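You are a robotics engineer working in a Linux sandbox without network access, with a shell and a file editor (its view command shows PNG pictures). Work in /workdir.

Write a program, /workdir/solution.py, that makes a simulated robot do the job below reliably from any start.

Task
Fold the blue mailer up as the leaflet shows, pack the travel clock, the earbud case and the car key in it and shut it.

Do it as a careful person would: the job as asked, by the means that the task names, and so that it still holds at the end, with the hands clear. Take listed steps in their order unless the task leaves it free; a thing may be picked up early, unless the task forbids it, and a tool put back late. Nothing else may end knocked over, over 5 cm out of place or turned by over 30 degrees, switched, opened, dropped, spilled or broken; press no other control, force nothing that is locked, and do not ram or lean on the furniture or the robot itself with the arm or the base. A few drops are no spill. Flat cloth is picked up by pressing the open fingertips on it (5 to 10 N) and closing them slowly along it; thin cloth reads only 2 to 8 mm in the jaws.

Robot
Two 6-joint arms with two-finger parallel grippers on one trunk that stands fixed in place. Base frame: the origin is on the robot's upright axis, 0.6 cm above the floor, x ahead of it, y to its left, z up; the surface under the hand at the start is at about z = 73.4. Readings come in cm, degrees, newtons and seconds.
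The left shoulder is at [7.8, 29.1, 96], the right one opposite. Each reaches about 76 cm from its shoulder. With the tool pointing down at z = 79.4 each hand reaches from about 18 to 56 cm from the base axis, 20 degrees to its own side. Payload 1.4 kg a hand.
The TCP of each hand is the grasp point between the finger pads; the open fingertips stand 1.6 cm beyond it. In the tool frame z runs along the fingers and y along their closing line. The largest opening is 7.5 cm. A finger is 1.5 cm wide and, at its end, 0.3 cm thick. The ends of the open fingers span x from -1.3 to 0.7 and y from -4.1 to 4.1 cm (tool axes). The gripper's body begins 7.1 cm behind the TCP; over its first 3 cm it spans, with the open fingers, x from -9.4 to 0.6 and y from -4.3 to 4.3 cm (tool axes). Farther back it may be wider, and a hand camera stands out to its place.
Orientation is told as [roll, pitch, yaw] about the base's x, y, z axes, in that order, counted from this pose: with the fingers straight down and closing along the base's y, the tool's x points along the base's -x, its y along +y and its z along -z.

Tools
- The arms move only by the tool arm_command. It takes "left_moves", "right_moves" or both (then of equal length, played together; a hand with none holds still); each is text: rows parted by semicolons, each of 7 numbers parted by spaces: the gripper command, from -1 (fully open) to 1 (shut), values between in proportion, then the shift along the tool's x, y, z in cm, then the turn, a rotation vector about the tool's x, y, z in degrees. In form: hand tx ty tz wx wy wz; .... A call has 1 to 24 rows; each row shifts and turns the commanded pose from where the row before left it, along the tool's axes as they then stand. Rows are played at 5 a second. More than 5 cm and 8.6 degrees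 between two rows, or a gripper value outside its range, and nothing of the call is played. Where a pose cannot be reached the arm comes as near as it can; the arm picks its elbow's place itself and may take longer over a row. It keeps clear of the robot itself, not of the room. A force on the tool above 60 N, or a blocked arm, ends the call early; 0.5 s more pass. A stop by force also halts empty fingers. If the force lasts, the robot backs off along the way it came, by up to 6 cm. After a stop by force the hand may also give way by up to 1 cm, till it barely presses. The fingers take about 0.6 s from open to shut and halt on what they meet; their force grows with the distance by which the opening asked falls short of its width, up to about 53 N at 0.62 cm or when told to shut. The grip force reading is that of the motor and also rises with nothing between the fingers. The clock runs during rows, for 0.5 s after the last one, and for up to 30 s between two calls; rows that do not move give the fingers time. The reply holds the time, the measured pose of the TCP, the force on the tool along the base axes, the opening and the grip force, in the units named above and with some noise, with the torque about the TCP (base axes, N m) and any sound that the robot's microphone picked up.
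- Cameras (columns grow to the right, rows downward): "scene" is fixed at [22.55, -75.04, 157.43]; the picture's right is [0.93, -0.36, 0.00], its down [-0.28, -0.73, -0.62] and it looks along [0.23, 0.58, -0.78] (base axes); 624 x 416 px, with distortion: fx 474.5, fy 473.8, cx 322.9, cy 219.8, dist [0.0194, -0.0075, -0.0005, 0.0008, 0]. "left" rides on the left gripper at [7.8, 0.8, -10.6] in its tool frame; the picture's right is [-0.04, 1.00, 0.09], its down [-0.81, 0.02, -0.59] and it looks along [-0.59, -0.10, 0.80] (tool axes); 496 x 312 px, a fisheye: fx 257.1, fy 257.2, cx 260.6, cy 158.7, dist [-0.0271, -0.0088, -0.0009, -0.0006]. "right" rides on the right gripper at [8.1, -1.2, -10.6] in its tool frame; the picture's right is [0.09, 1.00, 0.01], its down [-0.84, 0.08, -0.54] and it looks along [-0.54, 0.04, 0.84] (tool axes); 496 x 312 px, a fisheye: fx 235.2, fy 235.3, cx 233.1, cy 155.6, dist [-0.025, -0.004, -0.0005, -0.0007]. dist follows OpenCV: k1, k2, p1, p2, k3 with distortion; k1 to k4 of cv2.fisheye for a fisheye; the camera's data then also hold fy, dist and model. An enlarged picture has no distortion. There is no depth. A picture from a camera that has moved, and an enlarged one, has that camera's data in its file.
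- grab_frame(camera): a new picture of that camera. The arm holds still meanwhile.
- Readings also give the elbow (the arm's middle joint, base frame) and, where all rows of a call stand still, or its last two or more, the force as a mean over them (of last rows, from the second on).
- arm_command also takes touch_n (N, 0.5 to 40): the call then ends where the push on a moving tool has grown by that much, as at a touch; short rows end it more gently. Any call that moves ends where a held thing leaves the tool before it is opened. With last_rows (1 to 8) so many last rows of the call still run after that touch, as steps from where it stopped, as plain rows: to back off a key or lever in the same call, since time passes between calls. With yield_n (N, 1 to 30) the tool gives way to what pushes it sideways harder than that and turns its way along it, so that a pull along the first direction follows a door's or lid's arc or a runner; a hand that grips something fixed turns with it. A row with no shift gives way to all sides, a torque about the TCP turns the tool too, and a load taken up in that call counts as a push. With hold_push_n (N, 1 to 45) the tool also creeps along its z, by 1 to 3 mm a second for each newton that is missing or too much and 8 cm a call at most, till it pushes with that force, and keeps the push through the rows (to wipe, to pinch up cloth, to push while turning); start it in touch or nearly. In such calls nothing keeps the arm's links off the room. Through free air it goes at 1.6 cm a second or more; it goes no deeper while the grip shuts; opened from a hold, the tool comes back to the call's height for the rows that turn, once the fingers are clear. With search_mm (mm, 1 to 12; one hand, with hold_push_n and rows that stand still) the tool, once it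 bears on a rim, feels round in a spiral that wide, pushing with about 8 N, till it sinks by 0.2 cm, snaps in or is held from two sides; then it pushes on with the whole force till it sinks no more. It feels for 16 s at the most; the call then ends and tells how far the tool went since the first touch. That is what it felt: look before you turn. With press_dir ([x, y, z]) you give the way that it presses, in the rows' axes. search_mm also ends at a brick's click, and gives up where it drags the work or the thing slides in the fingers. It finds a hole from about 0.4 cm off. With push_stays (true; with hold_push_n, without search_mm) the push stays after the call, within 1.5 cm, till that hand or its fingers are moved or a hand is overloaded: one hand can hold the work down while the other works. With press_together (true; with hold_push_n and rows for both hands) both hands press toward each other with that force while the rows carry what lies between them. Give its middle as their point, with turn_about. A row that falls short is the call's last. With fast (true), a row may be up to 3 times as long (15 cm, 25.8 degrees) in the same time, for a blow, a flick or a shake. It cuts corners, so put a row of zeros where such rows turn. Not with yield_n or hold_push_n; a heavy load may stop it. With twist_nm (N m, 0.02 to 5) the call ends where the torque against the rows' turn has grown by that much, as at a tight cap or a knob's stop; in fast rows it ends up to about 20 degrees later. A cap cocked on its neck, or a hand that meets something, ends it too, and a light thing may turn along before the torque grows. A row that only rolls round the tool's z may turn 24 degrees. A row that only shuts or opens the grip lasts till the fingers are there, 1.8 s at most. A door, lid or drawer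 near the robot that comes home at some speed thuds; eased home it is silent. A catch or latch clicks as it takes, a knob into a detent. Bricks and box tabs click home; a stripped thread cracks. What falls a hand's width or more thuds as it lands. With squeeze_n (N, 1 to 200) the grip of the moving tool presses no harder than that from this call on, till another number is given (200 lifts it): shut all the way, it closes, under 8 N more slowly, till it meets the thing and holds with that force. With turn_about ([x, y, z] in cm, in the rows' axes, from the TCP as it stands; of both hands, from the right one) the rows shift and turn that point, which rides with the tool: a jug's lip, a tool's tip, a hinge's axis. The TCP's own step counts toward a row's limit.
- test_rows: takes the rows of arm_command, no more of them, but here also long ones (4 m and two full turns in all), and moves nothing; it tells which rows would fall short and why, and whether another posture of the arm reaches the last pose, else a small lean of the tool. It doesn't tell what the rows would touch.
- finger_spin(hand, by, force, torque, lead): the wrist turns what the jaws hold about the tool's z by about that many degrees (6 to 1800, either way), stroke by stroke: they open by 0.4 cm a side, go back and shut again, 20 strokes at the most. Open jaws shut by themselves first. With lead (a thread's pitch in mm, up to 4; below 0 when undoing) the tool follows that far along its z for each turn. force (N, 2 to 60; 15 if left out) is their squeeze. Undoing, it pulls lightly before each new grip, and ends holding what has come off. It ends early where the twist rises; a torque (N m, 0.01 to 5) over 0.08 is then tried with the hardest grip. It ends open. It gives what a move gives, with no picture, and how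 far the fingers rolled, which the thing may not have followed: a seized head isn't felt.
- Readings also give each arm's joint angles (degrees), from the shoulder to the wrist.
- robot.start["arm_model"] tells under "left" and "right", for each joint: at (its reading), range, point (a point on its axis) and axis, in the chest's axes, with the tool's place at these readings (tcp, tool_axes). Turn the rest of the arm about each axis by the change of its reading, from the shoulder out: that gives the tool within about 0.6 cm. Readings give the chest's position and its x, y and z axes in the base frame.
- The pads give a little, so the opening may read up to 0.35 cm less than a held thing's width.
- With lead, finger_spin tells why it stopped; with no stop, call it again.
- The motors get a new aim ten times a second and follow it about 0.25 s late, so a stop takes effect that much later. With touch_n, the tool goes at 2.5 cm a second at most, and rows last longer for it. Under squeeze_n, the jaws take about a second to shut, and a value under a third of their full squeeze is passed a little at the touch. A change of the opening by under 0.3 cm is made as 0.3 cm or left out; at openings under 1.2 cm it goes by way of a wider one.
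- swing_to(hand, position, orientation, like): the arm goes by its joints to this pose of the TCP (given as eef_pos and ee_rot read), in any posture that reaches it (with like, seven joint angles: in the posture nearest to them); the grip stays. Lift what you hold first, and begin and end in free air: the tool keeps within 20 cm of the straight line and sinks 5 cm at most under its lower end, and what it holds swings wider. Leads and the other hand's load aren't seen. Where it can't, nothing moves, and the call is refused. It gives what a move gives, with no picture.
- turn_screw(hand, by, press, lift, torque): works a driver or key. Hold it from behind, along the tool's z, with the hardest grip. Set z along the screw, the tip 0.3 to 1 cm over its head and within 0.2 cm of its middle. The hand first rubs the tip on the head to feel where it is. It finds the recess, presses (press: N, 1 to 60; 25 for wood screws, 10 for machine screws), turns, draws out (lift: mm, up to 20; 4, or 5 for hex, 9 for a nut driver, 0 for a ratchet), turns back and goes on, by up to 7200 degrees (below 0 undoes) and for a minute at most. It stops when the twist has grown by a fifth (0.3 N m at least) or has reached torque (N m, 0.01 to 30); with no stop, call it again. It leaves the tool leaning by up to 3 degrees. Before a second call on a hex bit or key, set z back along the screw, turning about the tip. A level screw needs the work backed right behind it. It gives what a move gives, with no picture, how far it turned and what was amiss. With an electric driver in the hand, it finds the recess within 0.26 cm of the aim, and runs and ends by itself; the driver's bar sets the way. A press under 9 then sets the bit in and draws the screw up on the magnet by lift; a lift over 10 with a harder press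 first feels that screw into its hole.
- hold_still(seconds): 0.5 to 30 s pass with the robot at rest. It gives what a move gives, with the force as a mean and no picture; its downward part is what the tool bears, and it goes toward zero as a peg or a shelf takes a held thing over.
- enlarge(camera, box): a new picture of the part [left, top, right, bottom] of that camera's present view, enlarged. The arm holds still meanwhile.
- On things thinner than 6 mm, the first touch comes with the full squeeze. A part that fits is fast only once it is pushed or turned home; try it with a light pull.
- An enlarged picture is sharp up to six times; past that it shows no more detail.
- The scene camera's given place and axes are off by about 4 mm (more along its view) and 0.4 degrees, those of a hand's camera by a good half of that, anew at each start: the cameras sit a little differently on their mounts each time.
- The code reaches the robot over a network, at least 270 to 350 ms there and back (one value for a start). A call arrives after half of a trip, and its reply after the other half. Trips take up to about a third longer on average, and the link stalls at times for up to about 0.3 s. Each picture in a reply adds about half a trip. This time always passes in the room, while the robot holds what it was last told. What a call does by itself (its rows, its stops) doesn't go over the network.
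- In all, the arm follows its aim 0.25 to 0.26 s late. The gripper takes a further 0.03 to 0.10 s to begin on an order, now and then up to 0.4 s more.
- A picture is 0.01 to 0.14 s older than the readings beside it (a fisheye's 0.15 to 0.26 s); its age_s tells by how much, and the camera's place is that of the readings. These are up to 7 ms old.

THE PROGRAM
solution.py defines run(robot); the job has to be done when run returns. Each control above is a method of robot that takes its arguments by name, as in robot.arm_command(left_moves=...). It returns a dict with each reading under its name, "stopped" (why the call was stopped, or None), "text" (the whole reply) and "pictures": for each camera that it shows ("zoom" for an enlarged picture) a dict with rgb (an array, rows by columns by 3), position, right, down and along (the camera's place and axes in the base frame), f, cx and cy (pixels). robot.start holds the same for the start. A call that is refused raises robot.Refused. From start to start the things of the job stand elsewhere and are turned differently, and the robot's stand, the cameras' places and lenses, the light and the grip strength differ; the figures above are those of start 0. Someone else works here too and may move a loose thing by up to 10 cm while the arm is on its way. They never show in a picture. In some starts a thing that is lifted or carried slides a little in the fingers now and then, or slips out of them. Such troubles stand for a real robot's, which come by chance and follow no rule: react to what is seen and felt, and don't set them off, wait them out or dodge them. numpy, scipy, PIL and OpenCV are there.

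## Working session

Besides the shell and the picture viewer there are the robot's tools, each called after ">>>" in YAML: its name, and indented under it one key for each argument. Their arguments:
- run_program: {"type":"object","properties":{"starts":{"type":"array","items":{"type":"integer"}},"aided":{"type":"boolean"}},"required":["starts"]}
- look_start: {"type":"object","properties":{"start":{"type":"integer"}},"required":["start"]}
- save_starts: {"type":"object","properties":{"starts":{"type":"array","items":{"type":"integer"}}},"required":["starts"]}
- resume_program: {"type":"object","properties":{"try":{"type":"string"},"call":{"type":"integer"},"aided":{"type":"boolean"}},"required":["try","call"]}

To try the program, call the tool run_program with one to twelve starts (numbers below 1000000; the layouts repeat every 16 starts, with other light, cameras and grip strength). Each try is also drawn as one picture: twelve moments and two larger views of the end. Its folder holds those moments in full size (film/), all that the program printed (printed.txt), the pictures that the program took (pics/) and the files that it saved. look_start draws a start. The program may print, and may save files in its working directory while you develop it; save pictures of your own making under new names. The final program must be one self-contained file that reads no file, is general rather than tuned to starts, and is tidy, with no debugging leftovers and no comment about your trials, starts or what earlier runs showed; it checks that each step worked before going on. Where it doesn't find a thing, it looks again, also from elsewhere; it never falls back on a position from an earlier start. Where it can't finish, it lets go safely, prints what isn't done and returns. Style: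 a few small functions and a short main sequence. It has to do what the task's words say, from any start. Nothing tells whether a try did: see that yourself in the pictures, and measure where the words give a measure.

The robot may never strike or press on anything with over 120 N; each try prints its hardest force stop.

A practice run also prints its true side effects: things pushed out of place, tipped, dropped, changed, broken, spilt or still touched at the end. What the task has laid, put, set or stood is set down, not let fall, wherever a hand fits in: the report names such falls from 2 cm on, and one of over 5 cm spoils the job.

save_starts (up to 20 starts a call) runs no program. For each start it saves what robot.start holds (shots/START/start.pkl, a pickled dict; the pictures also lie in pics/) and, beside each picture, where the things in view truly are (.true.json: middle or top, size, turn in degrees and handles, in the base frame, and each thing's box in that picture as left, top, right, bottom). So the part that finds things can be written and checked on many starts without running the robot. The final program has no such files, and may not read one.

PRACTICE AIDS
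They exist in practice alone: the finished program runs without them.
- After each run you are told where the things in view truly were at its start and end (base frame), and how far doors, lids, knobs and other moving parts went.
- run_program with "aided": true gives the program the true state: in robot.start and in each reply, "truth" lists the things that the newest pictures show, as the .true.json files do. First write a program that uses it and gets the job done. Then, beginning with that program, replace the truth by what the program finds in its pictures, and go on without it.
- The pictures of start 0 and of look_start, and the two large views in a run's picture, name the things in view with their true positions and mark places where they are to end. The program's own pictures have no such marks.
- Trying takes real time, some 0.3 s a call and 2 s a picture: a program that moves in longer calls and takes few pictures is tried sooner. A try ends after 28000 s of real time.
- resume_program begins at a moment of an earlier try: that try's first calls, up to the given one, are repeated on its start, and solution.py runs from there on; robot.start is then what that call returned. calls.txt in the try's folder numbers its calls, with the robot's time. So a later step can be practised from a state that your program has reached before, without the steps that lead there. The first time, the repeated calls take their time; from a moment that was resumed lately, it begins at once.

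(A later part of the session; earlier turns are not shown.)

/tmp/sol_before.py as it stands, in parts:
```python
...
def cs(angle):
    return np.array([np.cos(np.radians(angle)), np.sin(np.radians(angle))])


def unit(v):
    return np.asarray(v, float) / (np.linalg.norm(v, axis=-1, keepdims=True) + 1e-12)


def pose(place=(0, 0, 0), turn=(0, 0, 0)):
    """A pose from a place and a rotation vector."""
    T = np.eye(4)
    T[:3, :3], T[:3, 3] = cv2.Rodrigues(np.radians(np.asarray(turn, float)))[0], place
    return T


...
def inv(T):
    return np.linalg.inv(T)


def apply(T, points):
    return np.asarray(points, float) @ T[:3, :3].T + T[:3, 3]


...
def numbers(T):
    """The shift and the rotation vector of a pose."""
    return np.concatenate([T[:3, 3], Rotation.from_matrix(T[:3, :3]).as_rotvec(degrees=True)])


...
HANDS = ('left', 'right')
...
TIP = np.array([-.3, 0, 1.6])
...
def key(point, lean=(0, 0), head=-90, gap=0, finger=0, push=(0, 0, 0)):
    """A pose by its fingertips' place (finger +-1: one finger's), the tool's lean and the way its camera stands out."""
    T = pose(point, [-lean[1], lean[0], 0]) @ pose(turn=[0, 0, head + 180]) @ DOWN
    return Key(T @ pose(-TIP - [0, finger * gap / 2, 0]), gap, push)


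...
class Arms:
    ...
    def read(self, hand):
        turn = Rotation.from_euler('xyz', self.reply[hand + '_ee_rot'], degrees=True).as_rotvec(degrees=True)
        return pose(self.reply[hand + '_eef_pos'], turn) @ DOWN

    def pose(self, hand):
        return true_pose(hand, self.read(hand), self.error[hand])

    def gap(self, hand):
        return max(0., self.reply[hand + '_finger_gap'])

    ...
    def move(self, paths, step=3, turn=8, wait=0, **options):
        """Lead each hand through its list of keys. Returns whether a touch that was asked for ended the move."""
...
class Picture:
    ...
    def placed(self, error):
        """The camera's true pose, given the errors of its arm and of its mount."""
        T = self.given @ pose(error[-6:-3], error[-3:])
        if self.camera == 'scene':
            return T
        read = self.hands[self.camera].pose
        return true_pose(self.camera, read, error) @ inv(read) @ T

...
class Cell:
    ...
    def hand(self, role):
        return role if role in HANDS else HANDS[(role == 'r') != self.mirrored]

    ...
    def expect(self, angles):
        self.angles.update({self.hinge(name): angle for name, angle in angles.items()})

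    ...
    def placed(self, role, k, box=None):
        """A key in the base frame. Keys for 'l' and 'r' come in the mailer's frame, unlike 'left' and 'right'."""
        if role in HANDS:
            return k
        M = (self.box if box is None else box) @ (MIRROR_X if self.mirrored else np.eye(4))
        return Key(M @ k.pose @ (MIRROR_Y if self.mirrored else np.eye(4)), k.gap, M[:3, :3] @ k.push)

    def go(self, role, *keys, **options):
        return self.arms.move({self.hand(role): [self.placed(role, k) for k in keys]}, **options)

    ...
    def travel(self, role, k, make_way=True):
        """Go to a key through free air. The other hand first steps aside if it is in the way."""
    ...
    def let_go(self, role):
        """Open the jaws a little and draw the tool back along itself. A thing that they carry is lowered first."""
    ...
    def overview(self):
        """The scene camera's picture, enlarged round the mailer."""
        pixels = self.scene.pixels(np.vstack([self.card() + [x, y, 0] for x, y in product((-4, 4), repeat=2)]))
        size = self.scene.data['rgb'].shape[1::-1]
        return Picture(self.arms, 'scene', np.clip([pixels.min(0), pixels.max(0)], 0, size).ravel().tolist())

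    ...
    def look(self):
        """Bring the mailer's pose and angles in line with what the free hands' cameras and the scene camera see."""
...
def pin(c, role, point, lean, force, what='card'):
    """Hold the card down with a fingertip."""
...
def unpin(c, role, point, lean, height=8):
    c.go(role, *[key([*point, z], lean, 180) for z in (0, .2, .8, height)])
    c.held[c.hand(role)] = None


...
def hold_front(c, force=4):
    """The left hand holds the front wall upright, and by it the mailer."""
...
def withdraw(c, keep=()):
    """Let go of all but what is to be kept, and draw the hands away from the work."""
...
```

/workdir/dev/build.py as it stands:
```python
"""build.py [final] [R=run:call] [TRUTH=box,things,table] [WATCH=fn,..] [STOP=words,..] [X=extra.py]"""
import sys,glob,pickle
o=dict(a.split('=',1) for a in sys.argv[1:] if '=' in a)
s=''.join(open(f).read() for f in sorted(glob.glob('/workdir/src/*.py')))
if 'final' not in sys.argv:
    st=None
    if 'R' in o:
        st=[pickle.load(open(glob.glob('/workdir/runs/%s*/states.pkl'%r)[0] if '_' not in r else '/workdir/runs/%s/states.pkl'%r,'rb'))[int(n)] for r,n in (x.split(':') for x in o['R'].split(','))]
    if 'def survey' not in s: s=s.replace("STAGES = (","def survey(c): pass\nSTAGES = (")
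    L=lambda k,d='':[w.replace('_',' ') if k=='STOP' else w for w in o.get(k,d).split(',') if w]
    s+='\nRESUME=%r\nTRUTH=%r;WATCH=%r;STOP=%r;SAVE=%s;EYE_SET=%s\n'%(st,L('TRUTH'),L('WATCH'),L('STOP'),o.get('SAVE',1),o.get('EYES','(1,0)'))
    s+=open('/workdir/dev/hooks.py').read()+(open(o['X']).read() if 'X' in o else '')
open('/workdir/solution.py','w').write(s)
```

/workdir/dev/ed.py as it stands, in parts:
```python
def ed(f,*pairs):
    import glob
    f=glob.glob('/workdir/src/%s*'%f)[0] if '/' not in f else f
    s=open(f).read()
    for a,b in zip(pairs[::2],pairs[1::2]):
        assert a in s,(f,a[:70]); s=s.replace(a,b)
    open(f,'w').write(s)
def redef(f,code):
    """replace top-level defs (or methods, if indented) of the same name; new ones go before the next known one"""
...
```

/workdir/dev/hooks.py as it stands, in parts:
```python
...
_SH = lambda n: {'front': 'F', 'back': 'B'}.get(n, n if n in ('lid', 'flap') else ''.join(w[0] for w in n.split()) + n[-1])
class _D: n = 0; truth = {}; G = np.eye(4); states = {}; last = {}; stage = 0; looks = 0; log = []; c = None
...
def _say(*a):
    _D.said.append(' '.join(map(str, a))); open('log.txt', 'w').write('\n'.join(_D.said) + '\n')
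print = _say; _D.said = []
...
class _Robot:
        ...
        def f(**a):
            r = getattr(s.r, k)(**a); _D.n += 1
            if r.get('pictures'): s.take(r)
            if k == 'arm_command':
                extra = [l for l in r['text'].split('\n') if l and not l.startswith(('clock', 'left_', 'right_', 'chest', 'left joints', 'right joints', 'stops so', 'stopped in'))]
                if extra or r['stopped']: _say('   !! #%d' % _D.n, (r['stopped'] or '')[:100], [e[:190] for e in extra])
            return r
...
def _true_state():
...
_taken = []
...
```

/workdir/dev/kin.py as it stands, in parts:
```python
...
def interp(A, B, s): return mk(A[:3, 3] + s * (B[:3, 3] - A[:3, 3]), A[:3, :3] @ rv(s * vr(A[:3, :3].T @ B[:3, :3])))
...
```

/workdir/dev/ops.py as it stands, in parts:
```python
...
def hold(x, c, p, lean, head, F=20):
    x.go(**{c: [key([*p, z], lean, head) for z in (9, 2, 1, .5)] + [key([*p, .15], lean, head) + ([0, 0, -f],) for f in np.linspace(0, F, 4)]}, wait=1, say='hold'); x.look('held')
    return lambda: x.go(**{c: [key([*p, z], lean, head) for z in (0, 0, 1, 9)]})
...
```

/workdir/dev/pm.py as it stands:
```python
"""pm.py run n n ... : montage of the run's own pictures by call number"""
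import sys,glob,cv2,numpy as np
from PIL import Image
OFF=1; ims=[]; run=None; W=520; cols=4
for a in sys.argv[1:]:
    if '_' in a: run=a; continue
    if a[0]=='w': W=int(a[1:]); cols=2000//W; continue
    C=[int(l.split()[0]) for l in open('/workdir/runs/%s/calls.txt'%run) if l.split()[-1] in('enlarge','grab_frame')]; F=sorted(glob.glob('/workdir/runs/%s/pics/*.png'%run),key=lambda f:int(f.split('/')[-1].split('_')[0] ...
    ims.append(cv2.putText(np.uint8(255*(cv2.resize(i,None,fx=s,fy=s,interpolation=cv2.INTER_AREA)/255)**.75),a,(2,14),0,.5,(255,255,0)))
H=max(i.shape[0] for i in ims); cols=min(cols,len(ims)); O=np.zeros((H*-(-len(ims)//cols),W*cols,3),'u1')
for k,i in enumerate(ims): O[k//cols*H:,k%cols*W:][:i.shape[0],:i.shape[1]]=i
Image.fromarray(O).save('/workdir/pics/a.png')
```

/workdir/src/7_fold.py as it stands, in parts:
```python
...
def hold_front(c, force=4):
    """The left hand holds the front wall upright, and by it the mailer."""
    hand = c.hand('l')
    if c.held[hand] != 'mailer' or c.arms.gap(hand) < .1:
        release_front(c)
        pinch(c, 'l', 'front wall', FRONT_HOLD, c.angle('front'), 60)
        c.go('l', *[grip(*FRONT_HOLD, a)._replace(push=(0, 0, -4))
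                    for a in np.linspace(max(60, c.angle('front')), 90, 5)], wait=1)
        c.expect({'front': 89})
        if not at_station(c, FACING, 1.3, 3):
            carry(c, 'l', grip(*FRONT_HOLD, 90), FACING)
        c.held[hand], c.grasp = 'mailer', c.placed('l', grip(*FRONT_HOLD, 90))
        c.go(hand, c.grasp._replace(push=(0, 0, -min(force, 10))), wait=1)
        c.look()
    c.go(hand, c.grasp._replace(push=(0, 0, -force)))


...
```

```bash
cd /workdir && cut -c1-130 runs/105_start64/log.txt
```

```text
brace 8 [1.0, 6.9, 35.1] [-3.9  1.  -0.7] -0.35
lean 7 push 17 v-11.82 z-0.09 F[-20   9] -> v-11.20 z0.62 F[-18  -1] A4.7 t0 rest 0.5 d0.1
   unpin d0.0
brace 8 [2.1, 5.9, 34.6] [-3.7  1.  -0.7] -0.4
lean 10 push 17 v-11.93 z-0.09 F[-16  12] -> v-11.46 z0.58 F[-17  -2] A6.0 t0 rest 0.2 d-0.1
   unpin d-0.3
brace 8 [0.8, 6.5, 33.9] [-3.7  0.9 -0.7] -0.64
lean 13 push 17 v-12.18 z-0.10 F[-18   9] -> v-11.47 z0.64 F[-17  -1] A5.4 t0 rest 0.7 d-0.2
   unpin d-0.3
brace 8 [1.5, 7.9, 34.3] [-3.7  1.1 -0.7] -0.52
lean 7 push 20 v-11.28 z-0.08 F[-19   4] -> v-11.21 z0.73 F[-18  -1] A6.9 t0 rest 0.0 d-0.0
   unpin d-0.1
brace 8 [1.6, 7.3, 34.1] [-3.8  1.  -0.7] -0.44
   !! #226 stopped in row 24 (left hand): the force on the tool passed its limit at 60 N (the readings are from []
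{'lean': 10, 'push': 20, 'n': 8} stopped in row 24 (left hand): the force on the tool passed 
start   #237 (39.2 -3.2 -2) 
brace 8 [2.0, 6.6, 31.7] [-3.8  1.2 -0.6] -0.28
lean 13 push 20 v-11.01 z0.02 F[-17   2] -> v-10.97 z0.81 F[-18  -1] A6.2 t0 rest 0.2 d0.3
   unpin d-0.2
brace 11 [1.1, 6.3, 27.9] [-3.8  0.3 -0.6] -1.3
lean 7 push 20 v-4.58 z1.16 F[0 0] -> v-4.20 z2.60 F[-1 -1] A0.0 t0 rest 0.0 d-1.3
   unpin d-0.6
brace 11 [0.4, 5.9, 29.3] [-3.7  0.6 -0.6] -0.96
lean 10 push 20 v-5.10 z1.24 F[ 0 -1] -> v-4.73 z2.65 F[ 0 -1] A0.0 t0 rest 0.0 d-1.0
   unpin d-0.3
brace 11 [0.9, 4.6, 29.0] [-3.6  0.5 -0.7] -1.02
lean 13 push 20 v-5.73 z1.41 F[0 1] -> v-5.13 z2.80 F[ 0 -1] A0.0 t0 rest 0.0 d-1.0
   unpin d-0.4
brace 11 [0.9, 6.3, 30.0] [-3.7  0.6 -0.7] -0.94
lean 7 push 23 v-4.03 z1.33 F[0 0] -> v-3.76 z2.57 F[ 0 -1] A0.0 t0 rest 0.0 d-1.0
   unpin d-0.2
brace 11 [0.7, 6.6, 28.0] [-3.7  0.8 -0.7] -0.8
lean 10 push 23 v-4.60 z1.61 F[ 1 -1] -> v-4.18 z2.75 F[ 0 -1] A0.0 t0 rest 0.0 d-0.9
   unpin d-0.3
brace 11 [0.2, 5.8, 28.8] [-3.7  0.5 -0.8] -1.14
lean 13 push 23 v-5.12 z1.72 F[ 0 -1] -> v-4.51 z2.96 F[ 0 -2] A0.0 t0 rest 0.0 d-1.2
   unpin d-0.5
brace 8 [0.2, 7.7, 34.8] [-3.7  1.1 -0.9] -0.52
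lean 10 push 18 v-11.82 z-0.08 F[-18   5] -> v-5.40 z4.02 F[ 0 -1] A0.0 t0 rest 0.0 d-0.2
   unpin d-0.3
```

```bash
cd /workdir/dev && cat > x_prise.py <<'E'

def _front(c, name='front'):
    _D.since = _D.n; c.overview(); t = _true_state(); _taken.clear()
    return t['angles'].get(c.hinge(name), np.nan), numbers(inv(c.box) @ t['box']), t['tilt']
P = (-3, 1.5)
def trial(c, tag, lean=7, first=15, push=15, seat=0, brace=0, top=8.8, lift=5, gap=4):
    role, hinge, out, length, head = 'r', np.array([-3, -5.9]), -90, 6.29, 180
    way = cs(out); h = c.hand(role); o = c.hand('l')
    def at(far, z, along=0, up=0):
        return key([*(hinge + far * way), z], lean * way, head, gap, np.sign(cs(head - 90) @ way), [*along * way, up])
    def tip():
        return apply(inv(c.box) @ c.arms.pose(h), TIP + [0, np.sign(cs(head - 90) @ way) * (-1 if c.mirrored else 1) * c.arms.gap(h) / 2, 0])
    def both(ks, **k):
        c.arms.move({h: [c.placed('r', x) for x in ks], o: [c.placed('l', key([*P, .15], (-5, 30), 180, push=(0, -brace * max(0, x.push[1] - 5), -32))) for x in ks]}, **k)
    c.go(role, at(length + .5, 3), at(length + .5, 1), wait=1)
    c.go(role, *[at(length + .5, -.15, 0, -7)] * 2, at(length, -.15, -6, -7), step=.5)
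    both([at(length, -.15, *-f) for f in np.linspace((6, 7), (first, 5), 8)], wait=1)
    if seat: both([at(length, -.15, -first, -f) for f in (seat, seat, seat, 5)])
    s = 'v%.2f z%.2f F%s' % (*tip()[1:], np.round(c.arms.reply[h + '_ft_force'][1:]).astype(int))
    ks = [at(*(length * cs(a) - [0, .15]), *(lift * min(1, a / 20) * cs(a + 90) - np.interp(a, [2, 8], [first, push]) * cs(a))) for a in 65 * np.linspace(0, 1, 20) ** 2 if a < top + .1]
    both(ks); a, d, tilt = _front(c); t = tip()
    s += ' -> v%.2f A%.1f diff %.2f' % (t[1], a, t[2] - length * cs(a)[1]) if a > 1.5 else ' SLIP'
    both([*ks[::-2], at(length, .1, -3, 0), at(length + 1.5, 1.5), at(length + .5, 4)], step=1.5)
    print(tag, s, 'd%.1f' % d[1])
def main(c):
    home = c.box.copy()
    for tag, k in VARIANTS:
        try:
            pin(c, 'l', P, (-5, 30), 32)
            c.travel('r', key([-3, -12, 6], (0, -10), 180, 4))
            trial(c, tag, **k)
            unpin(c, 'l', P, (-5, 30))
        except Stuck as e: print(tag, 'SLIP', str(e)[:60]); withdraw(c); c.look()
        a, d, _ = _front(c); c.box = c.box @ pose([d[0], d[1], 0], [0, 0, d[5]])
        off = numbers(inv(c.box) @ home)[:2]
        if np.abs(off).max() > 1.2:
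            pin(c, 'l', (0, 6), (0, 5), 8); c.go('l', key([*(off + [0, 6]), .15], (0, 5), 180, push=(*2 * unit(off), -8)), step=.7); unpin(c, 'l', off + [0, 6], (0, 5))
            a, d, _ = _front(c); c.box = c.box @ pose([d[0], d[1], 0], [0, 0, d[5]])
        if a > .25:
            pin(c, 'r', (-3, -10.5), (0, -5), 6); unpin(c, 'r', (-3, -10.5), (0, -5)); print('     rest', a, _front(c)[0])
VARIANTS = list(dict(A={}, B=dict(lean=8, first=9, push=18), C=dict(lean=8, first=17, push=17, brace=.9), D=dict(lean=8, first=9, push=18, brace=.9, seat=14)).items()) * 6
E
python3 build.py R=101_start64:167 X=x_prise.py SAVE=0 && echo ok
```

```text
ok
```

>>> resume_program:
  try: "101_start64"
  call: 167
  aided: true

```text
start 64: the program ran to its end; ended at 982 s after 386 calls; force stops 0; side effects: none; picture: runs/106_start64/film.png
truly, at the start (base frame, cm): blue mailer middle [46.4, -9.7, 73.6], turned -19.0 degrees; travel clock middle [44.8, -46.6, 74.3], turned -26.0 degrees; blue mailer inside top [46.5, -9.3, 73.7], turned -19.0 degrees; earbud case middle [61.3, 28.1, 74.4], turned 6.0 degrees; car key middle [39.0, 36.4, 74.3], turned -29.0 degrees; blue mailer left back ear middle [37.9, 2.7, 73.6], turned to 0.0 degrees (shut 90.0, open 0.0); blue mailer left lid wing middle [41.9, 10.9, 73.6], turned to 0.0 degrees (shut 90.0, open 0.0); blue mailer left front ear middle [32.0, -14.1, 73.6], turned to -0.0 degrees (shut 90.0, open 0.0); blue mailer left inner wall middle [27.6, -3.2, 73.6], turned to 0.0 degrees (shut 90.0, open 0.0); blue mailer left wall top middle [30.8, -4.3, 73.6], turned to -0.0 degrees (shut 90.0, open 0.0); blue mailer left outer wall middle [34.1, -5.4, 73.6], turned to -0.0 degrees (shut 90.0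, open 0.0); blue mailer front wall middle [43.4, -18.2, 73.6], turned to 0.0 degrees (shut 90.0, open 0.0); blue mailer lid middle [52.3, 7.3, 73.6], turned to -0.0 degrees (shut 90.0, open 0.0); blue mailer back wall middle [49.4, -1.1, 73.6], turned to -0.0 degrees (shut 90.0, open 0.0); blue mailer tuck flap middle [55.0, 15.3, 73.6], turned to -0.0 degrees (shut 90.0, open 0.0); blue mailer right front ear middle [54.9, -22.1, 73.6], turned to -0.0 degrees (shut 90.0, open 0.0)
truly, at the end (base frame, cm): blue mailer middle [39.8, -4.1, 73.6], turned 3.0 degrees; travel clock middle [44.8, -46.6, 74.3], turned -26.0 degrees; blue mailer inside top [39.8, -3.7, 73.7], turned 3.0 degrees; earbud case middle [61.3, 28.1, 74.4], turned 6.0 degrees; car key middle [39.0, 36.4, 74.3], turned -29.0 degrees; blue mailer front wall middle [40.3, -13.1, 73.6], turned to -0.0 degrees (shut 90.0, open 0.0); blue mailer back wall middle [39.3, 5.0, 73.6], turned to -0.0 degrees (shut 90.0, open 0.0); blue mailer left front ear middle [28.1, -13.6, 73.6], turned to 0.0 degrees (shut 90.0, open 0.0); blue mailer left outer wall middle [26.8, -4.7, 73.6], turned to 0.1 degrees (shut 90.0, open 0.0); blue mailer left back ear middle [27.2, 4.2, 73.6], turned to 0.0 degrees (shut 90.0, open 0.0); blue mailer left wall top middle [23.3, -4.9, 73.6], turned to 0.3 degrees (shut 90.0, open 0.0); blue mailer lid middle [38.9, 13.8, 73.6], turned to 0.0 degrees (shut 90.0, open 0.0); blue mailer right front ear middle [52.4, -12.4, 73.6], turned to 0.0 degrees (shut 90.0, open 0.0); blue mailer left inner wall middle [19.9, -5.1, 73.6], turned to 0.1 degrees (shut 90.0, open 0.0); blue mailer right outer wall middle [52.8, -3.4, 73.6], turned to 0.1 degrees (shut 90.0, open 0.0);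 blue mailer right back ear middle [51.5, 5.4, 73.6], turned to 0.0 degrees (shut 90.0, open 0.0)
truly, parts that move: blue mailer left back ear turns from 90 (shut) to 0 (open) degrees: 0 at the start, 0 to 0 on the way, 0 at the end; blue mailer left lid wing turns from 90 (shut) to 0 (open) degrees: 0 at the start, 0 to 0 on the way, 0 at the end; blue mailer left front ear turns from 90 (shut) to 0 (open) degrees: -0 at the start, -0 to -0 on the way, 0 at the end; blue mailer left inner wall turns from 90 (shut) to 0 (open) degrees: 0 at the start, 0 to 0.2 on the way, 0.1 at the end; blue mailer left wall top turns from 90 (shut) to 0 (open) degrees: -0 at the start, -0 to 0.3 on the way, 0.3 at the end; blue mailer left outer wall turns from 90 (shut) to 0 (open) degrees: -0 at the start, -0 to 0.2 on the way, 0.1 at the end; blue mailer front wall turns from 90 (shut) to 0 (open) degrees: 0 at the start, 0 to 7.6 on the way, -0 at the end; blue mailer lid turns from 90 (shut) to 0 (open) degrees: -0 at the start, -0 to -0 on the way, 0 at the end
     rest 1.2 -0.0
```

```bash
cd /workdir && grep -v rest runs/106_start64/log.txt | sort -s -k1,1 | cut -c1-130
```

```text
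A v-11.55 z-0.12 F[-14   5] -> v-11.05 A5.5 diff 0.04 d0.5
A v-11.62 z-0.09 F[-15   6] SLIP d0.3
A v-11.47 z-0.08 F[-14   4] -> v-11.40 A6.1 diff 0.02 d0.1
A v-11.66 z-0.13 F[-15   6] -> v-11.12 A5.8 diff -0.00 d0.4
A v-11.77 z-0.11 F[-15   8] -> v-11.45 A7.1 diff 0.01 d0.1
A v-11.40 z-0.13 F[-13   4] -> v-11.35 A5.7 diff -0.00 d0.2
B v-11.81 z-0.15 F[-8  8] SLIP d0.6
B v-11.94 z-0.13 F[-9  7] SLIP d0.4
B v-11.83 z-0.12 F[-9  6] SLIP d0.5
B v-11.79 z-0.14 F[-8  8] SLIP d0.6
B v-11.94 z-0.15 F[-9  5] SLIP d0.4
B v-11.97 z-0.14 F[-9  6] SLIP d0.5
C v-11.55 z-0.10 F[-17   4] -> v-11.48 A6.2 diff 0.03 d0.0
C v-11.63 z-0.08 F[-17   3] -> v-11.52 A6.6 diff 0.01 d-0.1
C v-11.71 z-0.06 F[-18   6] -> v-11.63 A6.0 diff 0.04 d-0.2
C v-11.79 z-0.10 F[-17   6] -> v-11.68 A6.1 diff -0.01 d-0.3
C v-11.79 z-0.10 F[-16   8] -> v-11.71 A5.4 diff 0.01 d-0.2
C v-11.72 z-0.12 F[-18  10] -> v-11.65 A4.5 diff 0.03 d-0.2
D v-11.91 z-0.14 F[-8 10] -> v-11.51 A5.7 diff 0.02 d-0.1
D v-11.85 z-0.14 F[-9 10] -> v-11.43 A6.4 diff 0.04 d-0.0
D v-11.94 z-0.16 F[-9 11] SLIP d-0.5
D v-11.94 z-0.14 F[-10   6] -> v-11.54 A7.6 diff -0.01 d-0.1
D v-11.88 z-0.14 F[-9 10] -> v-11.46 A6.2 diff 0.02 d-0.0
D v-11.90 z-0.14 F[-11   9] -> v-11.52 A6.1 diff 0.03 d-0.1
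```

```bash
cd /workdir && cp -r src src_bak_14 && cd dev && cat ed.py | head -40; grep -n "hold_front\|pin(" ../src/*.py | cut -c1-140; grep -n "grasp\b" ../src/*.py | cut -c1-140
```

```text
def ed(f,*pairs):
    import glob
    f=glob.glob('/workdir/src/%s*'%f)[0] if '/' not in f else f
    s=open(f).read()
    for a,b in zip(pairs[::2],pairs[1::2]):
        assert a in s,(f,a[:70]); s=s.replace(a,b)
    open(f,'w').write(s)
def redef(f,code):
    """replace top-level defs (or methods, if indented) of the same name; new ones go before the next known one"""
    import glob,re
    f=glob.glob('/workdir/src/%s*'%f)[0] if '/' not in f else f
    s=open(f).read(); code=code.strip('\n'); ind=re.match(' *',code).group(); gap='\n\n' if ind else '\n\n\n'; pend=''
    for part in re.split(r'\n+(?=%s(?:def|class) )'%ind,code):
        name=re.match(r' *((?:def|class) \w+)',part).group(1)
        m=re.search(r'^%s%s[(:].*\n(?:(?:%s .*)?\n)*'%(ind,name,ind),s,re.M)
        if not m: pend+=part+gap; continue
        tail=m.group()[len(m.group().rstrip('\n')):]; s=s[:m.start()]+pend+part+tail+s[m.end():]; pend=''
    open(f,'w').write(s+pend)
def undef(f,*names):
    import glob,re
    f=glob.glob('/workdir/src/%s*'%f)[0]; s=open(f).read()
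    for n in names:
        s,k=re.subn(r'^(?:def|class) %s[(:].*\n(?:(?: .*)?\n)*'%n,'',s,flags=re.M); assert k==1,n
    open(f,'w').write(s)
../src/7_fold.py:87:def pin(c, role, point, lean, force, what='card'):
../src/7_fold.py:97:def unpin(c, role, point, lean, height=8):
../src/7_fold.py:157:    pin(c, 'l', (-3, -.3), (-5, 30), 32)
../src/7_fold.py:159:    unpin(c, 'l', (-3, -.3), (-5, 30))
../src/7_fold.py:164:    pin(c, 'r', (-1.5, 18.5), (-6, -33), 32)
../src/7_fold.py:166:    unpin(c, 'r', (-1.5, 18.5), (-6, -33))
../src/7_fold.py:181:        pin(c, 'r', *BASE_PIN, 16, 'base')
../src/7_fold.py:197:        pin(c, 'r', *BASE_PIN, 16, 'base')
../src/7_fold.py:201:    unpin(c, 'r', *BASE_PIN, 1.4)
../src/7_fold.py:256:def hold_front(c, force=4):
../src/7_fold.py:282:    hold_front(c)
../src/7_fold.py:296:    hold_front(c, 20)
../src/7_fold.py:298:    hold_front(c)
../src/7_fold.py:304:    hold_front(c)
../src/7_fold.py:318:    hold_front(c)
../src/7_fold.py:379:    hold_front(c, 5)
../src/8_pack.py:201:    hold_front(c, 10)
../src/8_pack.py:216:    hold_front(c, 10)
../src/5_cell.py:16:        self.held, self.grasp = dict.fromkeys(HANDS), None
../src/7_fold.py:249:                c.go(hand, *[on(about(apply(c.box, [0, -5.9, 0]), a * c.box[:3, 0]), c.grasp)
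../src/7_fold.py:267:        c.held[hand], c.grasp = 'mailer', c.placed('l', grip(*FRONT_HOLD, 90))
../src/7_fold.py:268:        c.go(hand, c.grasp._replace(push=(0, 0, -min(force, 10))), wait=1)
../src/7_fold.py:270:    c.go(hand, c.grasp._replace(push=(0, 0, -force)))
../src/8_pack.py:126:    """The best grasp for packing a thing: (merit, hand, key). The hand fits into the mailer only from the front."""
../src/8_pack.py:131:    return max((rated(*grasp) for grasp in grasps(c, c.things[name], PACKING_LEAN)), key=lambda option: option[0])
```

```bash
cd /workdir/dev && python3 - <<'E'
from ed import *
redef('7','''
def pin(c, role, point, lean, force, what='card'):
    """Hold the card down with a fingertip. Returns that hold as a key in the base frame."""
    if c.held[c.hand(role)]:
        c.let_go(role)
    pressed = [key([*point, .15], lean, 180, push=(0, 0, -f)) for f in np.linspace(0, force, 4)]
    c.travel(role, key([*point, 7], lean, 180))
    c.go(role, *[key([*point, z], lean, 180) for z in (2, 1, .5)], *pressed, wait=1)
    c.held[c.hand(role)] = what
    return c.placed(role, pressed[-1])
''')
redef('7','''
def braced(c, role, hold, keys):
    """Lead a hand through keys while the other, at its hold, takes up their level push so that the card stays put."""
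    hand, keys = c.hand(role), [c.placed(role, k) for k in keys]
    pushes = np.array([k.push for k in keys]) * [1, 1, 0]
    bracing = [hold._replace(push=push) for push in hold.push - .9 * (pushes - 5 * unit(pushes))]
    c.arms.move({hand: keys, HANDS[hand == 'left']: bracing}, wait=1)


def prise(c, role, hold, hinge, out, length, head, push, lift=5):
    """Bend a flat panel up: a fingertip presses on its cut edge and takes it along by friction."""
    way = cs(out)

    def at(far, z, along=0, up=0):
        return key([*(hinge + far * way), z], 8 * way, head, 4, np.sign(cs(head - 90) @ way), [*along * way, up])
    arc = [at(*(length * cs(a) - [0, .15]), *(lift * min(1, a / 20) * cs(a + 90) - push * cs(a)))
           for a in 65 * np.linspace(0, 1, 20) ** 2]
    c.travel(role, at(length + .5, 6))
    c.go(role, at(length + .5, 1), wait=1)
    c.go(role, *[at(length + .5, -.15, 0, -7)] * 2, at(length, -.15, -6, -7), step=.5)
    braced(c, role, hold, [at(length, -.15, *-f) for f in np.linspace((6, 7), (push, 5), 8)])
    braced(c, role, hold, arc)
    braced(c, role, hold, [at(*(length + 2.5) * cs(45))])
    c.go(role, at(length + 2, 9))


def prise_front(c):
    place = (-3, 1.5), (-5, 30)
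    prise(c, 'r', pin(c, 'l', *place, 32), np.array([-3, -5.9]), -90, 6.29, 180, 17)
    unpin(c, 'l', *place)
    c.expect({'front': 28})


def prise_flap(c):
    place = (-1.5, 17), (-6, -33)
    prise(c, 'l', pin(c, 'r', *place, 32), np.array([-1.5, 23.67]), 90, 5.76, 180, 16)
    unpin(c, 'r', *place)
    c.expect({'flap': 28})
''')
ed('7','''    """The left hand holds the front wall upright, and by it the mailer."""''','''    """The left hand holds the front wall upright, and by it the mailer. Returns that hold as a key."""''',
'''    c.go(hand, c.grasp._replace(push=(0, 0, -force)))
''','''    hold = c.grasp._replace(push=(0, 0, -force))
    c.go(hand, hold)
    return hold
''',
'''    hold_front(c, 20)
    prise(c, 'r', np.array([16.82, -1.5]), 0, 6.14, -90, 12, 3)''','''    prise(c, 'r', hold_front(c, 20), np.array([16.82, -1.5]), 0, 6.14, -90, 12, 3)''')
E
sed -i 's/if f.name != .travel.:/if f.name != "travel":/' hooks.py
cat > x_br.py <<'E'

_braced = braced
def braced(c, role, hold, keys):
    _braced(c, role, hold, keys); h = c.hand(role); r = c.arms.reply
    _D.since = _D.n; c.overview(); t = _true_state(); _taken.pop()
    _say('   br', (apply(inv(c.box) @ c.arms.pose(h), TIP)).round(1), np.round(r[h + '_ft_force']), np.round(r[HANDS[h == 'left'] + '_ft_force']), numbers(inv(c.box) @ t['box'])[[0, 1, 5]].round(1), 't%d' % t['tilt'], ' '.join('%s=%.0f' % (_SH(n), a) for n, a in sorted(t['angles'].items()) if abs(a - _D.last.get(n, 0)) > 2.5))
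E
python3 build.py R=101_start64:167 X=x_br.py "STOP=pack" && echo ok
```

```text
ok
```

>>> resume_program:
  try: "101_start64"
  call: 167
  aided: true

```text
start 64: the program ran to its end; ended at 896 s after 325 calls; force stops 0; side effects: lp box front is still touched; picture: runs/107_start64/film.png
truly, at the start (base frame, cm): blue mailer middle [46.4, -9.7, 73.6], turned -19.0 degrees; travel clock middle [44.8, -46.6, 74.3], turned -26.0 degrees; blue mailer inside top [46.5, -9.3, 73.7], turned -19.0 degrees; earbud case middle [61.3, 28.1, 74.4], turned 6.0 degrees; car key middle [39.0, 36.4, 74.3], turned -29.0 degrees; blue mailer left back ear middle [37.9, 2.7, 73.6], turned to 0.0 degrees (shut 90.0, open 0.0); blue mailer left lid wing middle [41.9, 10.9, 73.6], turned to 0.0 degrees (shut 90.0, open 0.0); blue mailer left front ear middle [32.0, -14.1, 73.6], turned to -0.0 degrees (shut 90.0, open 0.0); blue mailer left inner wall middle [27.6, -3.2, 73.6], turned to 0.0 degrees (shut 90.0, open 0.0); blue mailer left wall top middle [30.8, -4.3, 73.6], turned to -0.0 degrees (shut 90.0, open 0.0); blue mailer left outer wall middle [34.1, -5.4, 73.6], turned to -0.0 degrees (shut 90.0, open 0.0); blue mailer front wall middle [43.4, -18.2, 73.6], turned to 0.0 degrees (shut 90.0, open 0.0); blue mailer lid middle [52.3, 7.3, 73.6], turned to -0.0 degrees (shut 90.0, open 0.0); blue mailer back wall middle [49.4, -1.1, 73.6], turned to -0.0 degrees (shut 90.0, open 0.0); blue mailer tuck flap middle [55.0, 15.3, 73.6], turned to -0.0 degrees (shut 90.0, open 0.0); blue mailer right front ear middle [54.9, -22.1, 73.6], turned to -0.0 degrees (shut 90.0, open 0.0)
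truly, at the end (base frame, cm): blue mailer middle [39.9, -0.4, 73.6], turned -92.0 degrees; travel clock middle [44.8, -46.6, 74.3], turned -26.0 degrees; blue mailer inside top [40.3, -0.4, 73.8], turned -92.0 degrees; earbud case middle [61.3, 28.1, 74.4], turned 6.0 degrees; car key middle [39.0, 36.4, 74.3], turned -29.0 degrees; blue mailer front wall middle [34.0, -0.1, 76.7], turned to 90.0 degrees (shut 90.0, open 0.0); blue mailer left inner wall middle [40.3, 8.7, 76.9], turned to 97.7 degrees (shut 90.0, open 0.0); blue mailer left outer wall middle [40.3, 9.4, 76.8], turned to 89.6 degrees (shut 90.0, open 0.0); blue mailer left wall top middle [40.3, 9.1, 80.0], turned to 81.5 degrees (shut 90.0, open 0.0); blue mailer back wall middle [45.8, -0.7, 76.8], turned to 89.4 degrees (shut 90.0, open 0.0); blue mailer right front ear middle [36.2, -9.8, 76.6], turned to 89.5 degrees (shut 90.0, open 0.0); blue mailer left lid wing middle [47.5, 10.3, 85.6], turned to 1.4 degrees (shut 90.0, open 0.0); blue mailer right inner wall middle [39.5, -9.5, 76.9], turned to 98.8 degrees (shut 90.0, open 0.0); blue mailer lid middle [47.0, -0.7, 85.6], turned to -12.0 degrees (shut 90.0, open 0.0); blue mailer right wall top middle [39.4, -9.9, 80.0], turned to 80.4 degrees (shut 90.0, open 0.0); blue mailer right outer wall middle [39.5, -10.2, 76.8], turned to 89.6 degrees (shut 90.0, open 0.0)
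truly, parts that move: blue mailer left back ear turns from 90 (shut) to 0 (open) degrees: 0 at the start, -78.9 to 162.3 on the way, 89.5 at the end; blue mailer left lid wing turns from 90 (shut) to 0 (open) degrees: 0 at the start, 0 to 1.4 on the way, 1.4 at the end; blue mailer left front ear turns from 90 (shut) to 0 (open) degrees: -0 at the start, -0 to 168.9 on the way, 89.5 at the end; blue mailer left inner wall turns from 90 (shut) to 0 (open) degrees: 0 at the start, 0 to 100.1 on the way, 97.7 at the end; blue mailer left wall top turns from 90 (shut) to 0 (open) degrees: -0 at the start, -0.8 to 98.4 on the way, 81.5 at the end; blue mailer left outer wall turns from 90 (shut) to 0 (open) degrees: -0 at the start, -0 to 90.4 on the way, 89.6 at the end; blue mailer front wall turns from 90 (shut) to 0 (open) degrees: 0 at the start, 0 to 91.2 on the way, 90 at the end; blue mailer lid turns from 90 (shut) to 0 (open) degrees: -0 at the start, -34.9 to 8.7 on the way, -12 at the end
dev stop
```

```bash
cd /workdir && cut -c1-150 runs/107_start64/log.txt
```

```text
   br [-2.9 -9.4  0.2] [ -1. -18.   6.] [ 2. 12. 36.] [ 0.   0.  -0.1] t0 
   br [-3.  -7.1  5.1] [ -2. -14.  11.] [ 2.  8. 35.] [ 0.   0.  -0.1] t0 F=52
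   br [ -2.9 -10.1   6.2] [-1.  1.  0.] [ 3. -0. 35.] [ 0.   0.  -0.1] t0 F=24
lift front wall   #189 (40.1 -3.4 -2) F=24
   br [-1.3 26.9  0.3] [-1. 16.  7.] [  0. -12.  38.] [ 0.   0.1 -0.4] t0 
   br [-1.3 24.8  4.7] [ 0. 14. 12.] [-1. -7. 40.] [ 0.   0.1 -0.4] t0 flap=52
   br [-1.3 27.5  6. ] [ 0. -1. -1.] [ 1. -1. 39.] [ 0.   0.1 -0.4] t0 flap=24
lift lids flap   #211 (40.1 -3.0 -2) flap=24
raise back wall   #221 (38.2 -1.3 6) flap=31
raise back wall   #233 (38.3 -1.3 5) B=59 flap=-4 ERR [ 0.  -0.3  0.3]
crease back wall   #248 (38.3 -1.0 5) B=86 be+=-40 be-=-40 lid=-14
raise front wall   #262 (43.3 -0.5 -44) B=81 be-=-37 F=48
turn mailer to robot   #278 (39.2 0.1 -91) be+=-36 be-=-34
fold back ear   #289 (39.5 -0.1 -91) F=89
fold back ear   #301 (39.2 -0.1 -91) be+=91
fold front ear   #314 (39.5 0.1 -91) fe+=87
fold back ear~   #325 (39.4 0.1 -91) F=49
fold back ear~   #336 (39.5 0.1 -91) F=89
fold back ear~   #348 (39.4 0.0 -91) B=67 be-=85
fold front ear~   #361 (39.7 -0.2 -92) fe-=89 ERR fe+=95(87)
   br [-20.8  -1.4   0.3] [ 3. 12. 14.] [-1. -6. 24.] [-0.1  0.  -0.3] t0 
   br [-18.4  -1.1   5.1] [ 1. 11.  9.] [-2. -4. 25.] [ 0.2  0.1 -1.1] t0 i-=40 t-=9
   br [-21.   -1.4   6.3] [ 0. -1. -1.] [-1. -2. 23.] [ 0.2  0.1 -0.9] t0 i-=16
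lift side flap~   #380 (39.7 -0.4 -92) 
raise side wall~   #392 (39.7 -0.4 -92) i-=18 o-=36
lock side wall~   #402 (39.7 -0.5 -92) B=87 lid=-11
   !! #410  ['heard: click, click']
lock side wall~   #420 (39.8 -0.6 -92) i-=98
lift side flap   #430 (39.8 -0.4 -92) o-=90 t-=82
lift side flap   #441 (40.1 -0.3 -92) be-=90
   br [20.8 -1.3  0.1] [ -2. -13.   7.] [-0.  8. 28.] [ 0.1  0.  -0.1] t0 
   br [18.5 -1.4  5.1] [  0. -10.   8.] [ 0.  5. 26.] [ 0.1  0.  -0.1] t0 i+=42 t+=9
   br [21.2 -1.5  6.2] [2. 0. 0.] [ 1.  4. 26.] [ 0.1  0.  -0.2] t0 i+=17
lift side flap   #460 (40.1 -0.5 -92) 
raise side wall   #472 (40.1 -0.6 -92) i+=19
   !! #478 stopped in row 16 (right hand): the held thing left the tool; the commanded pose is now the measured []
   !! #483  ['heard: click, click']
lock side wall   #492 (40.1 -0.6 -92) i+=99
dev stop
```

```bash
cd /workdir && awk '$1>=520 && $1<=740 {printf "%s:%s ", $1,substr($4,1,1)}' runs/100_start56/calls.txt | sed 's/[0-9]*:a /./g'
```

```text
..........530:g .532:g .534:g 535:e ..538:g .540:g .542:g .544:g 545:e .547:g ..550:g .......558:g .560:g .562:g .564:g 565:e .567:g ..570:g .......578:g .580:g .582:g .584:g 585:e .587:g ..590:g ...594:g .596:g .598:g .600:g 601:e .603:g .605:g .607:g .609:g .611:g .613:g .615:g .617:g .619:g .621:g .623:g .625:g .627:g .629:g .631:g .633:g .635:g .637:g .639:g .641:g .643:g 644:g ...648:g .650:g .652:g .654:g 655:e .657:g ..660:g ..663:g .665:g .667:g .669:g 670:e .672:g ..675:g ..678:g .680:g .682:g .684:g 685:e .687:g ..690:g .692:g .694:g .696:g 697:e .699:g ..702:g .......710:g .712:g .714:g .716:g 717:e .....723:g ..726:g .......734:g .736:g .738:g .740:g 
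```

```bash
cd /workdir && grep -h "^lift front\|^lift lids" runs/09[67]_*/log.txt | grep -o "F=[0-9]*\|flap=[0-9]*" | tr '\n' ' '; cd dev; python3 pm.py 100_start56 567 570 582 585 587 590 598 601 657 660 663 670 672 675 678 685 687 690 699 702 w400
```

```text
F=23 flap=25 F=26 flap=27 F=24 flap=26 F=25 flap=24 F=24 flap=28 F=22 flap=26 F=24 flap=27 F=24 flap=27 F=25 flap=25 F=24 flap=28 F=26 flap=26 F=26 flap=26 F=25 flap=24 F=26 flap=28 F=26 flap=26 F=25 flap=27 F=23 flap=26 F=28 flap=28 F=10 F=42 flap=26 F=27 flap=23 F=26 flap=27 F=23 flap=29 F=24 flap=26 F=28 flap=28 Traceback (most recent call last):
  File "/workdir/dev/pm.py", line 11, in <module>
    for k,i in enumerate(ims): O[k//cols*H:,k%cols*W:][:i.shape[0],:i.shape[1]]=i
                               ~~~~~~~~~~~~~~~~~~~~~~~^^^^^^^^^^^^^^^^^^^^^^^^^
ValueError: could not broadcast input array from shape (327,520,3) into shape (327,400,3)
```

```bash
cd /workdir/dev; python3 pm.py 100_start56 w400 567 570 582 585 587 590 598 601 657 660 663 670 672 675 678 685 687 690 699 702
```

```text
(no output)
```

View /workdir/pics/a.png

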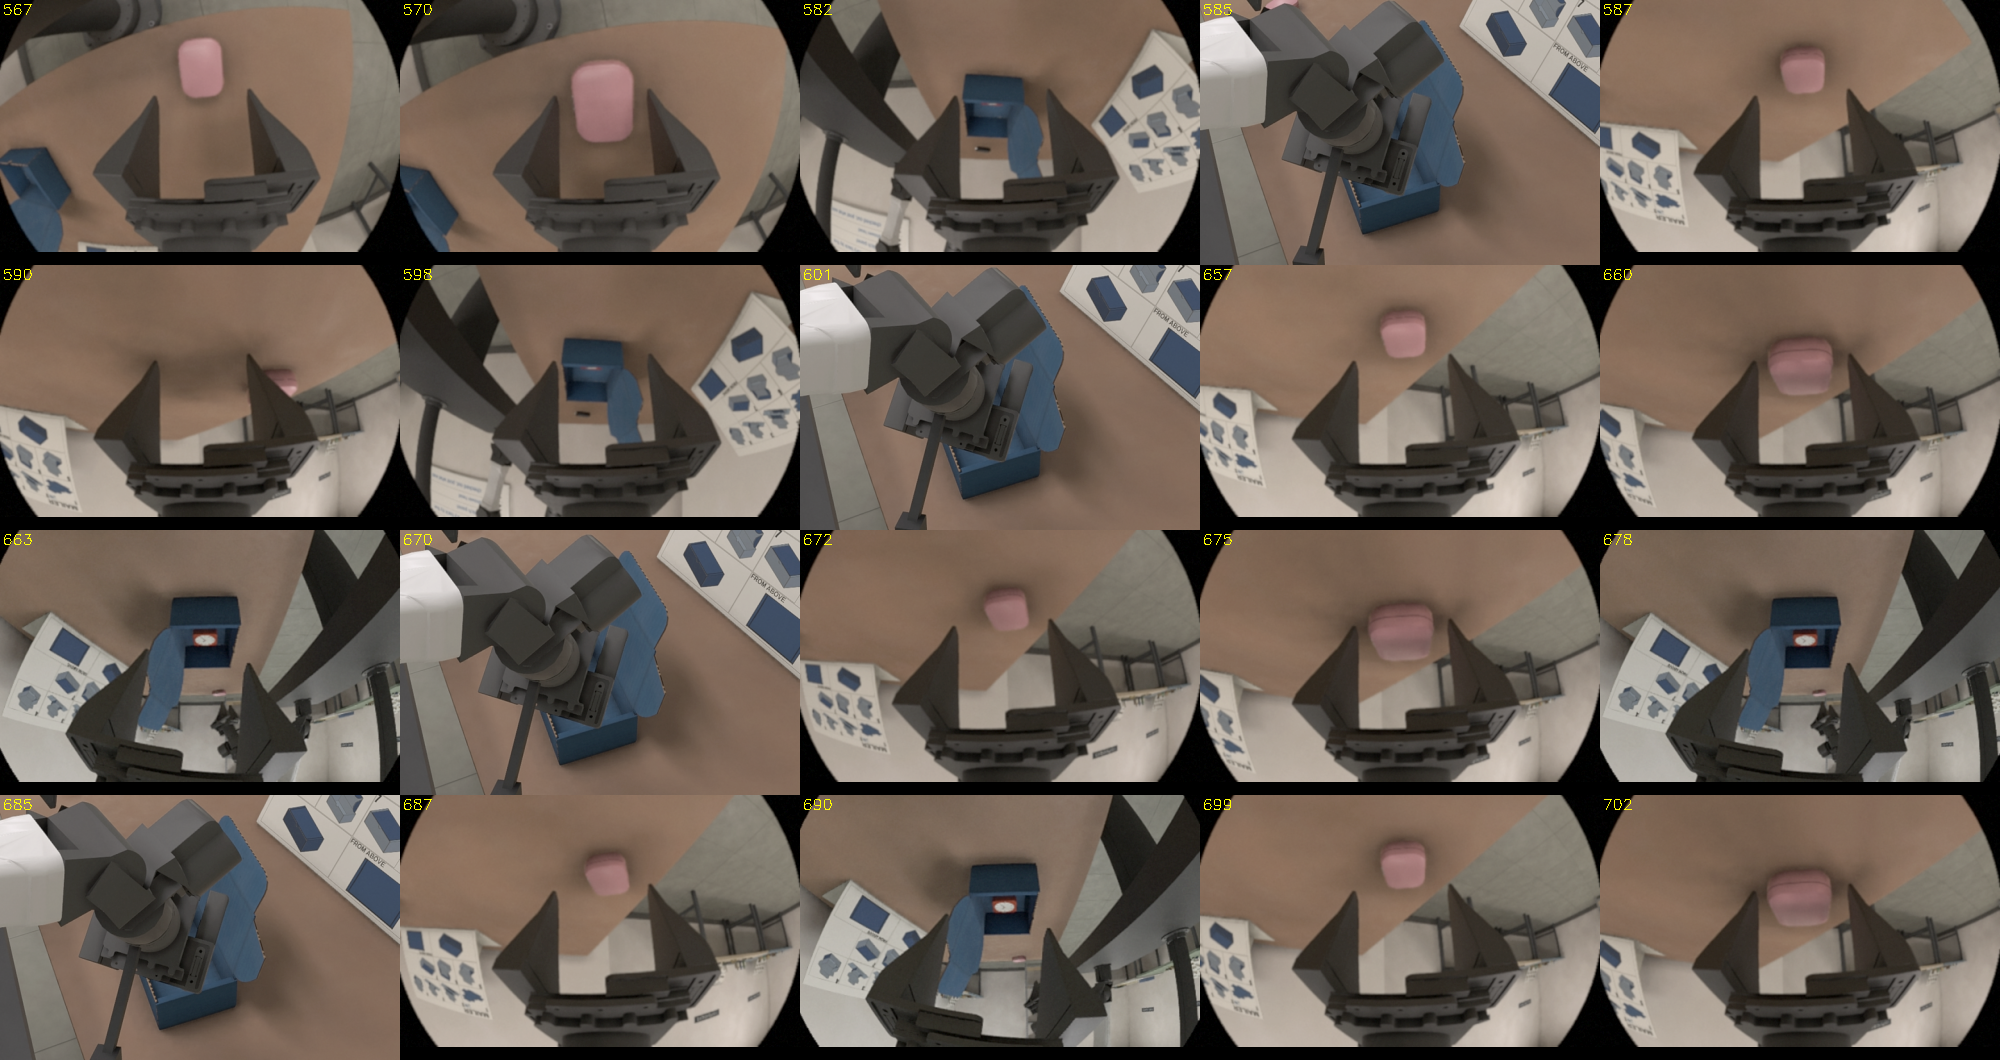

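```bash
cd /workdir/dev && ls *.py | tr '\n' ' '; cat > t_close2.py <<'E'
import glob,json,sys,numpy as np,cv2
from PIL import Image
exec(''.join(open(f).read() for f in sorted(glob.glob('/workdir/src/*.py'))))
np.set_printoptions(precision=1,suppress=True)
def load(f):
    d=json.load(open(f)); d['rgb']=np.array(Image.open(f[:-4]+'png').convert('RGB')); return d
fs=sorted(glob.glob('/workdir/runs/100_start56/pics/*left.json'))
print({k:v for k,v in load(fs[-1]).items() if k!='rgb'})
import pickle
d=pickle.load(open(sorted(glob.glob('/workdir/runs/097_start40/L*close*'))[0],'rb'))
print(d.keys(), d['pics'][0]['data'].keys(), d['truth']['things'])
E
OMP_NUM_THREADS=1 python3 t_close2.py
```

```text
L.py V.py base0.py build.py cb.py chk.py db.py dry.py dry2.py e1.py e2.py ed.py exp.py fitflat.py h2.py hooks.py ib.py kin.py mk.py mock.py model.py mont.py ops.py opt.py phys.py pm.py pr.py sb.py sc.py sh.py sh2.py shb.py sim.py sm.py sv.py t.py t1.py t2.py t3.py t4.py th8.py util.py vb.py vs.py wrap.py x_base.py x_br.py x_drop.py x_f.py x_g.py x_p.py x_prise.py x_r.py x_s.py x_s2.py x_t.py x_top.py {'position': [22.98, 30.82, 103.28], 'right': [0.8401, 0.5406, 0.0433], 'down': [0.148, -0.3055, 0.9406], 'along': [0.5218, -0.7838, -0.3366], 'f': 227.6, 'cx': 244.6, 'cy': 152.5, 'fy': 227.7, 'dist': [0.0136, -0.017, 0.0023, -0.0006], 'model': 'fisheye', 'age_s': 0.194}
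dict_keys(['tag', 'n', 'pics', 'before', 'after', 'truth']) dict_keys(['position', 'right', 'down', 'along', 'f', 'cx', 'cy', 'fy', 'dist', 'model', 'age_s', 'rgb']) {'earbud case': (array([25.5, 42.5, 74.5]), np.float64(-3.9169146430421056), 0, [4.7, 6.6, 2.2], True), 'car key': (array([ 43.8, -30.3,  74.2]), np.float64(-57.916914643042105), 0, [3.6, 7.5, 1.7], True), 'travel clock': (array([52.3, 41.2, 74.2]), np.float64(3.0830853569578944), 0, [5.6, 5.6, 1.7], True)}
```

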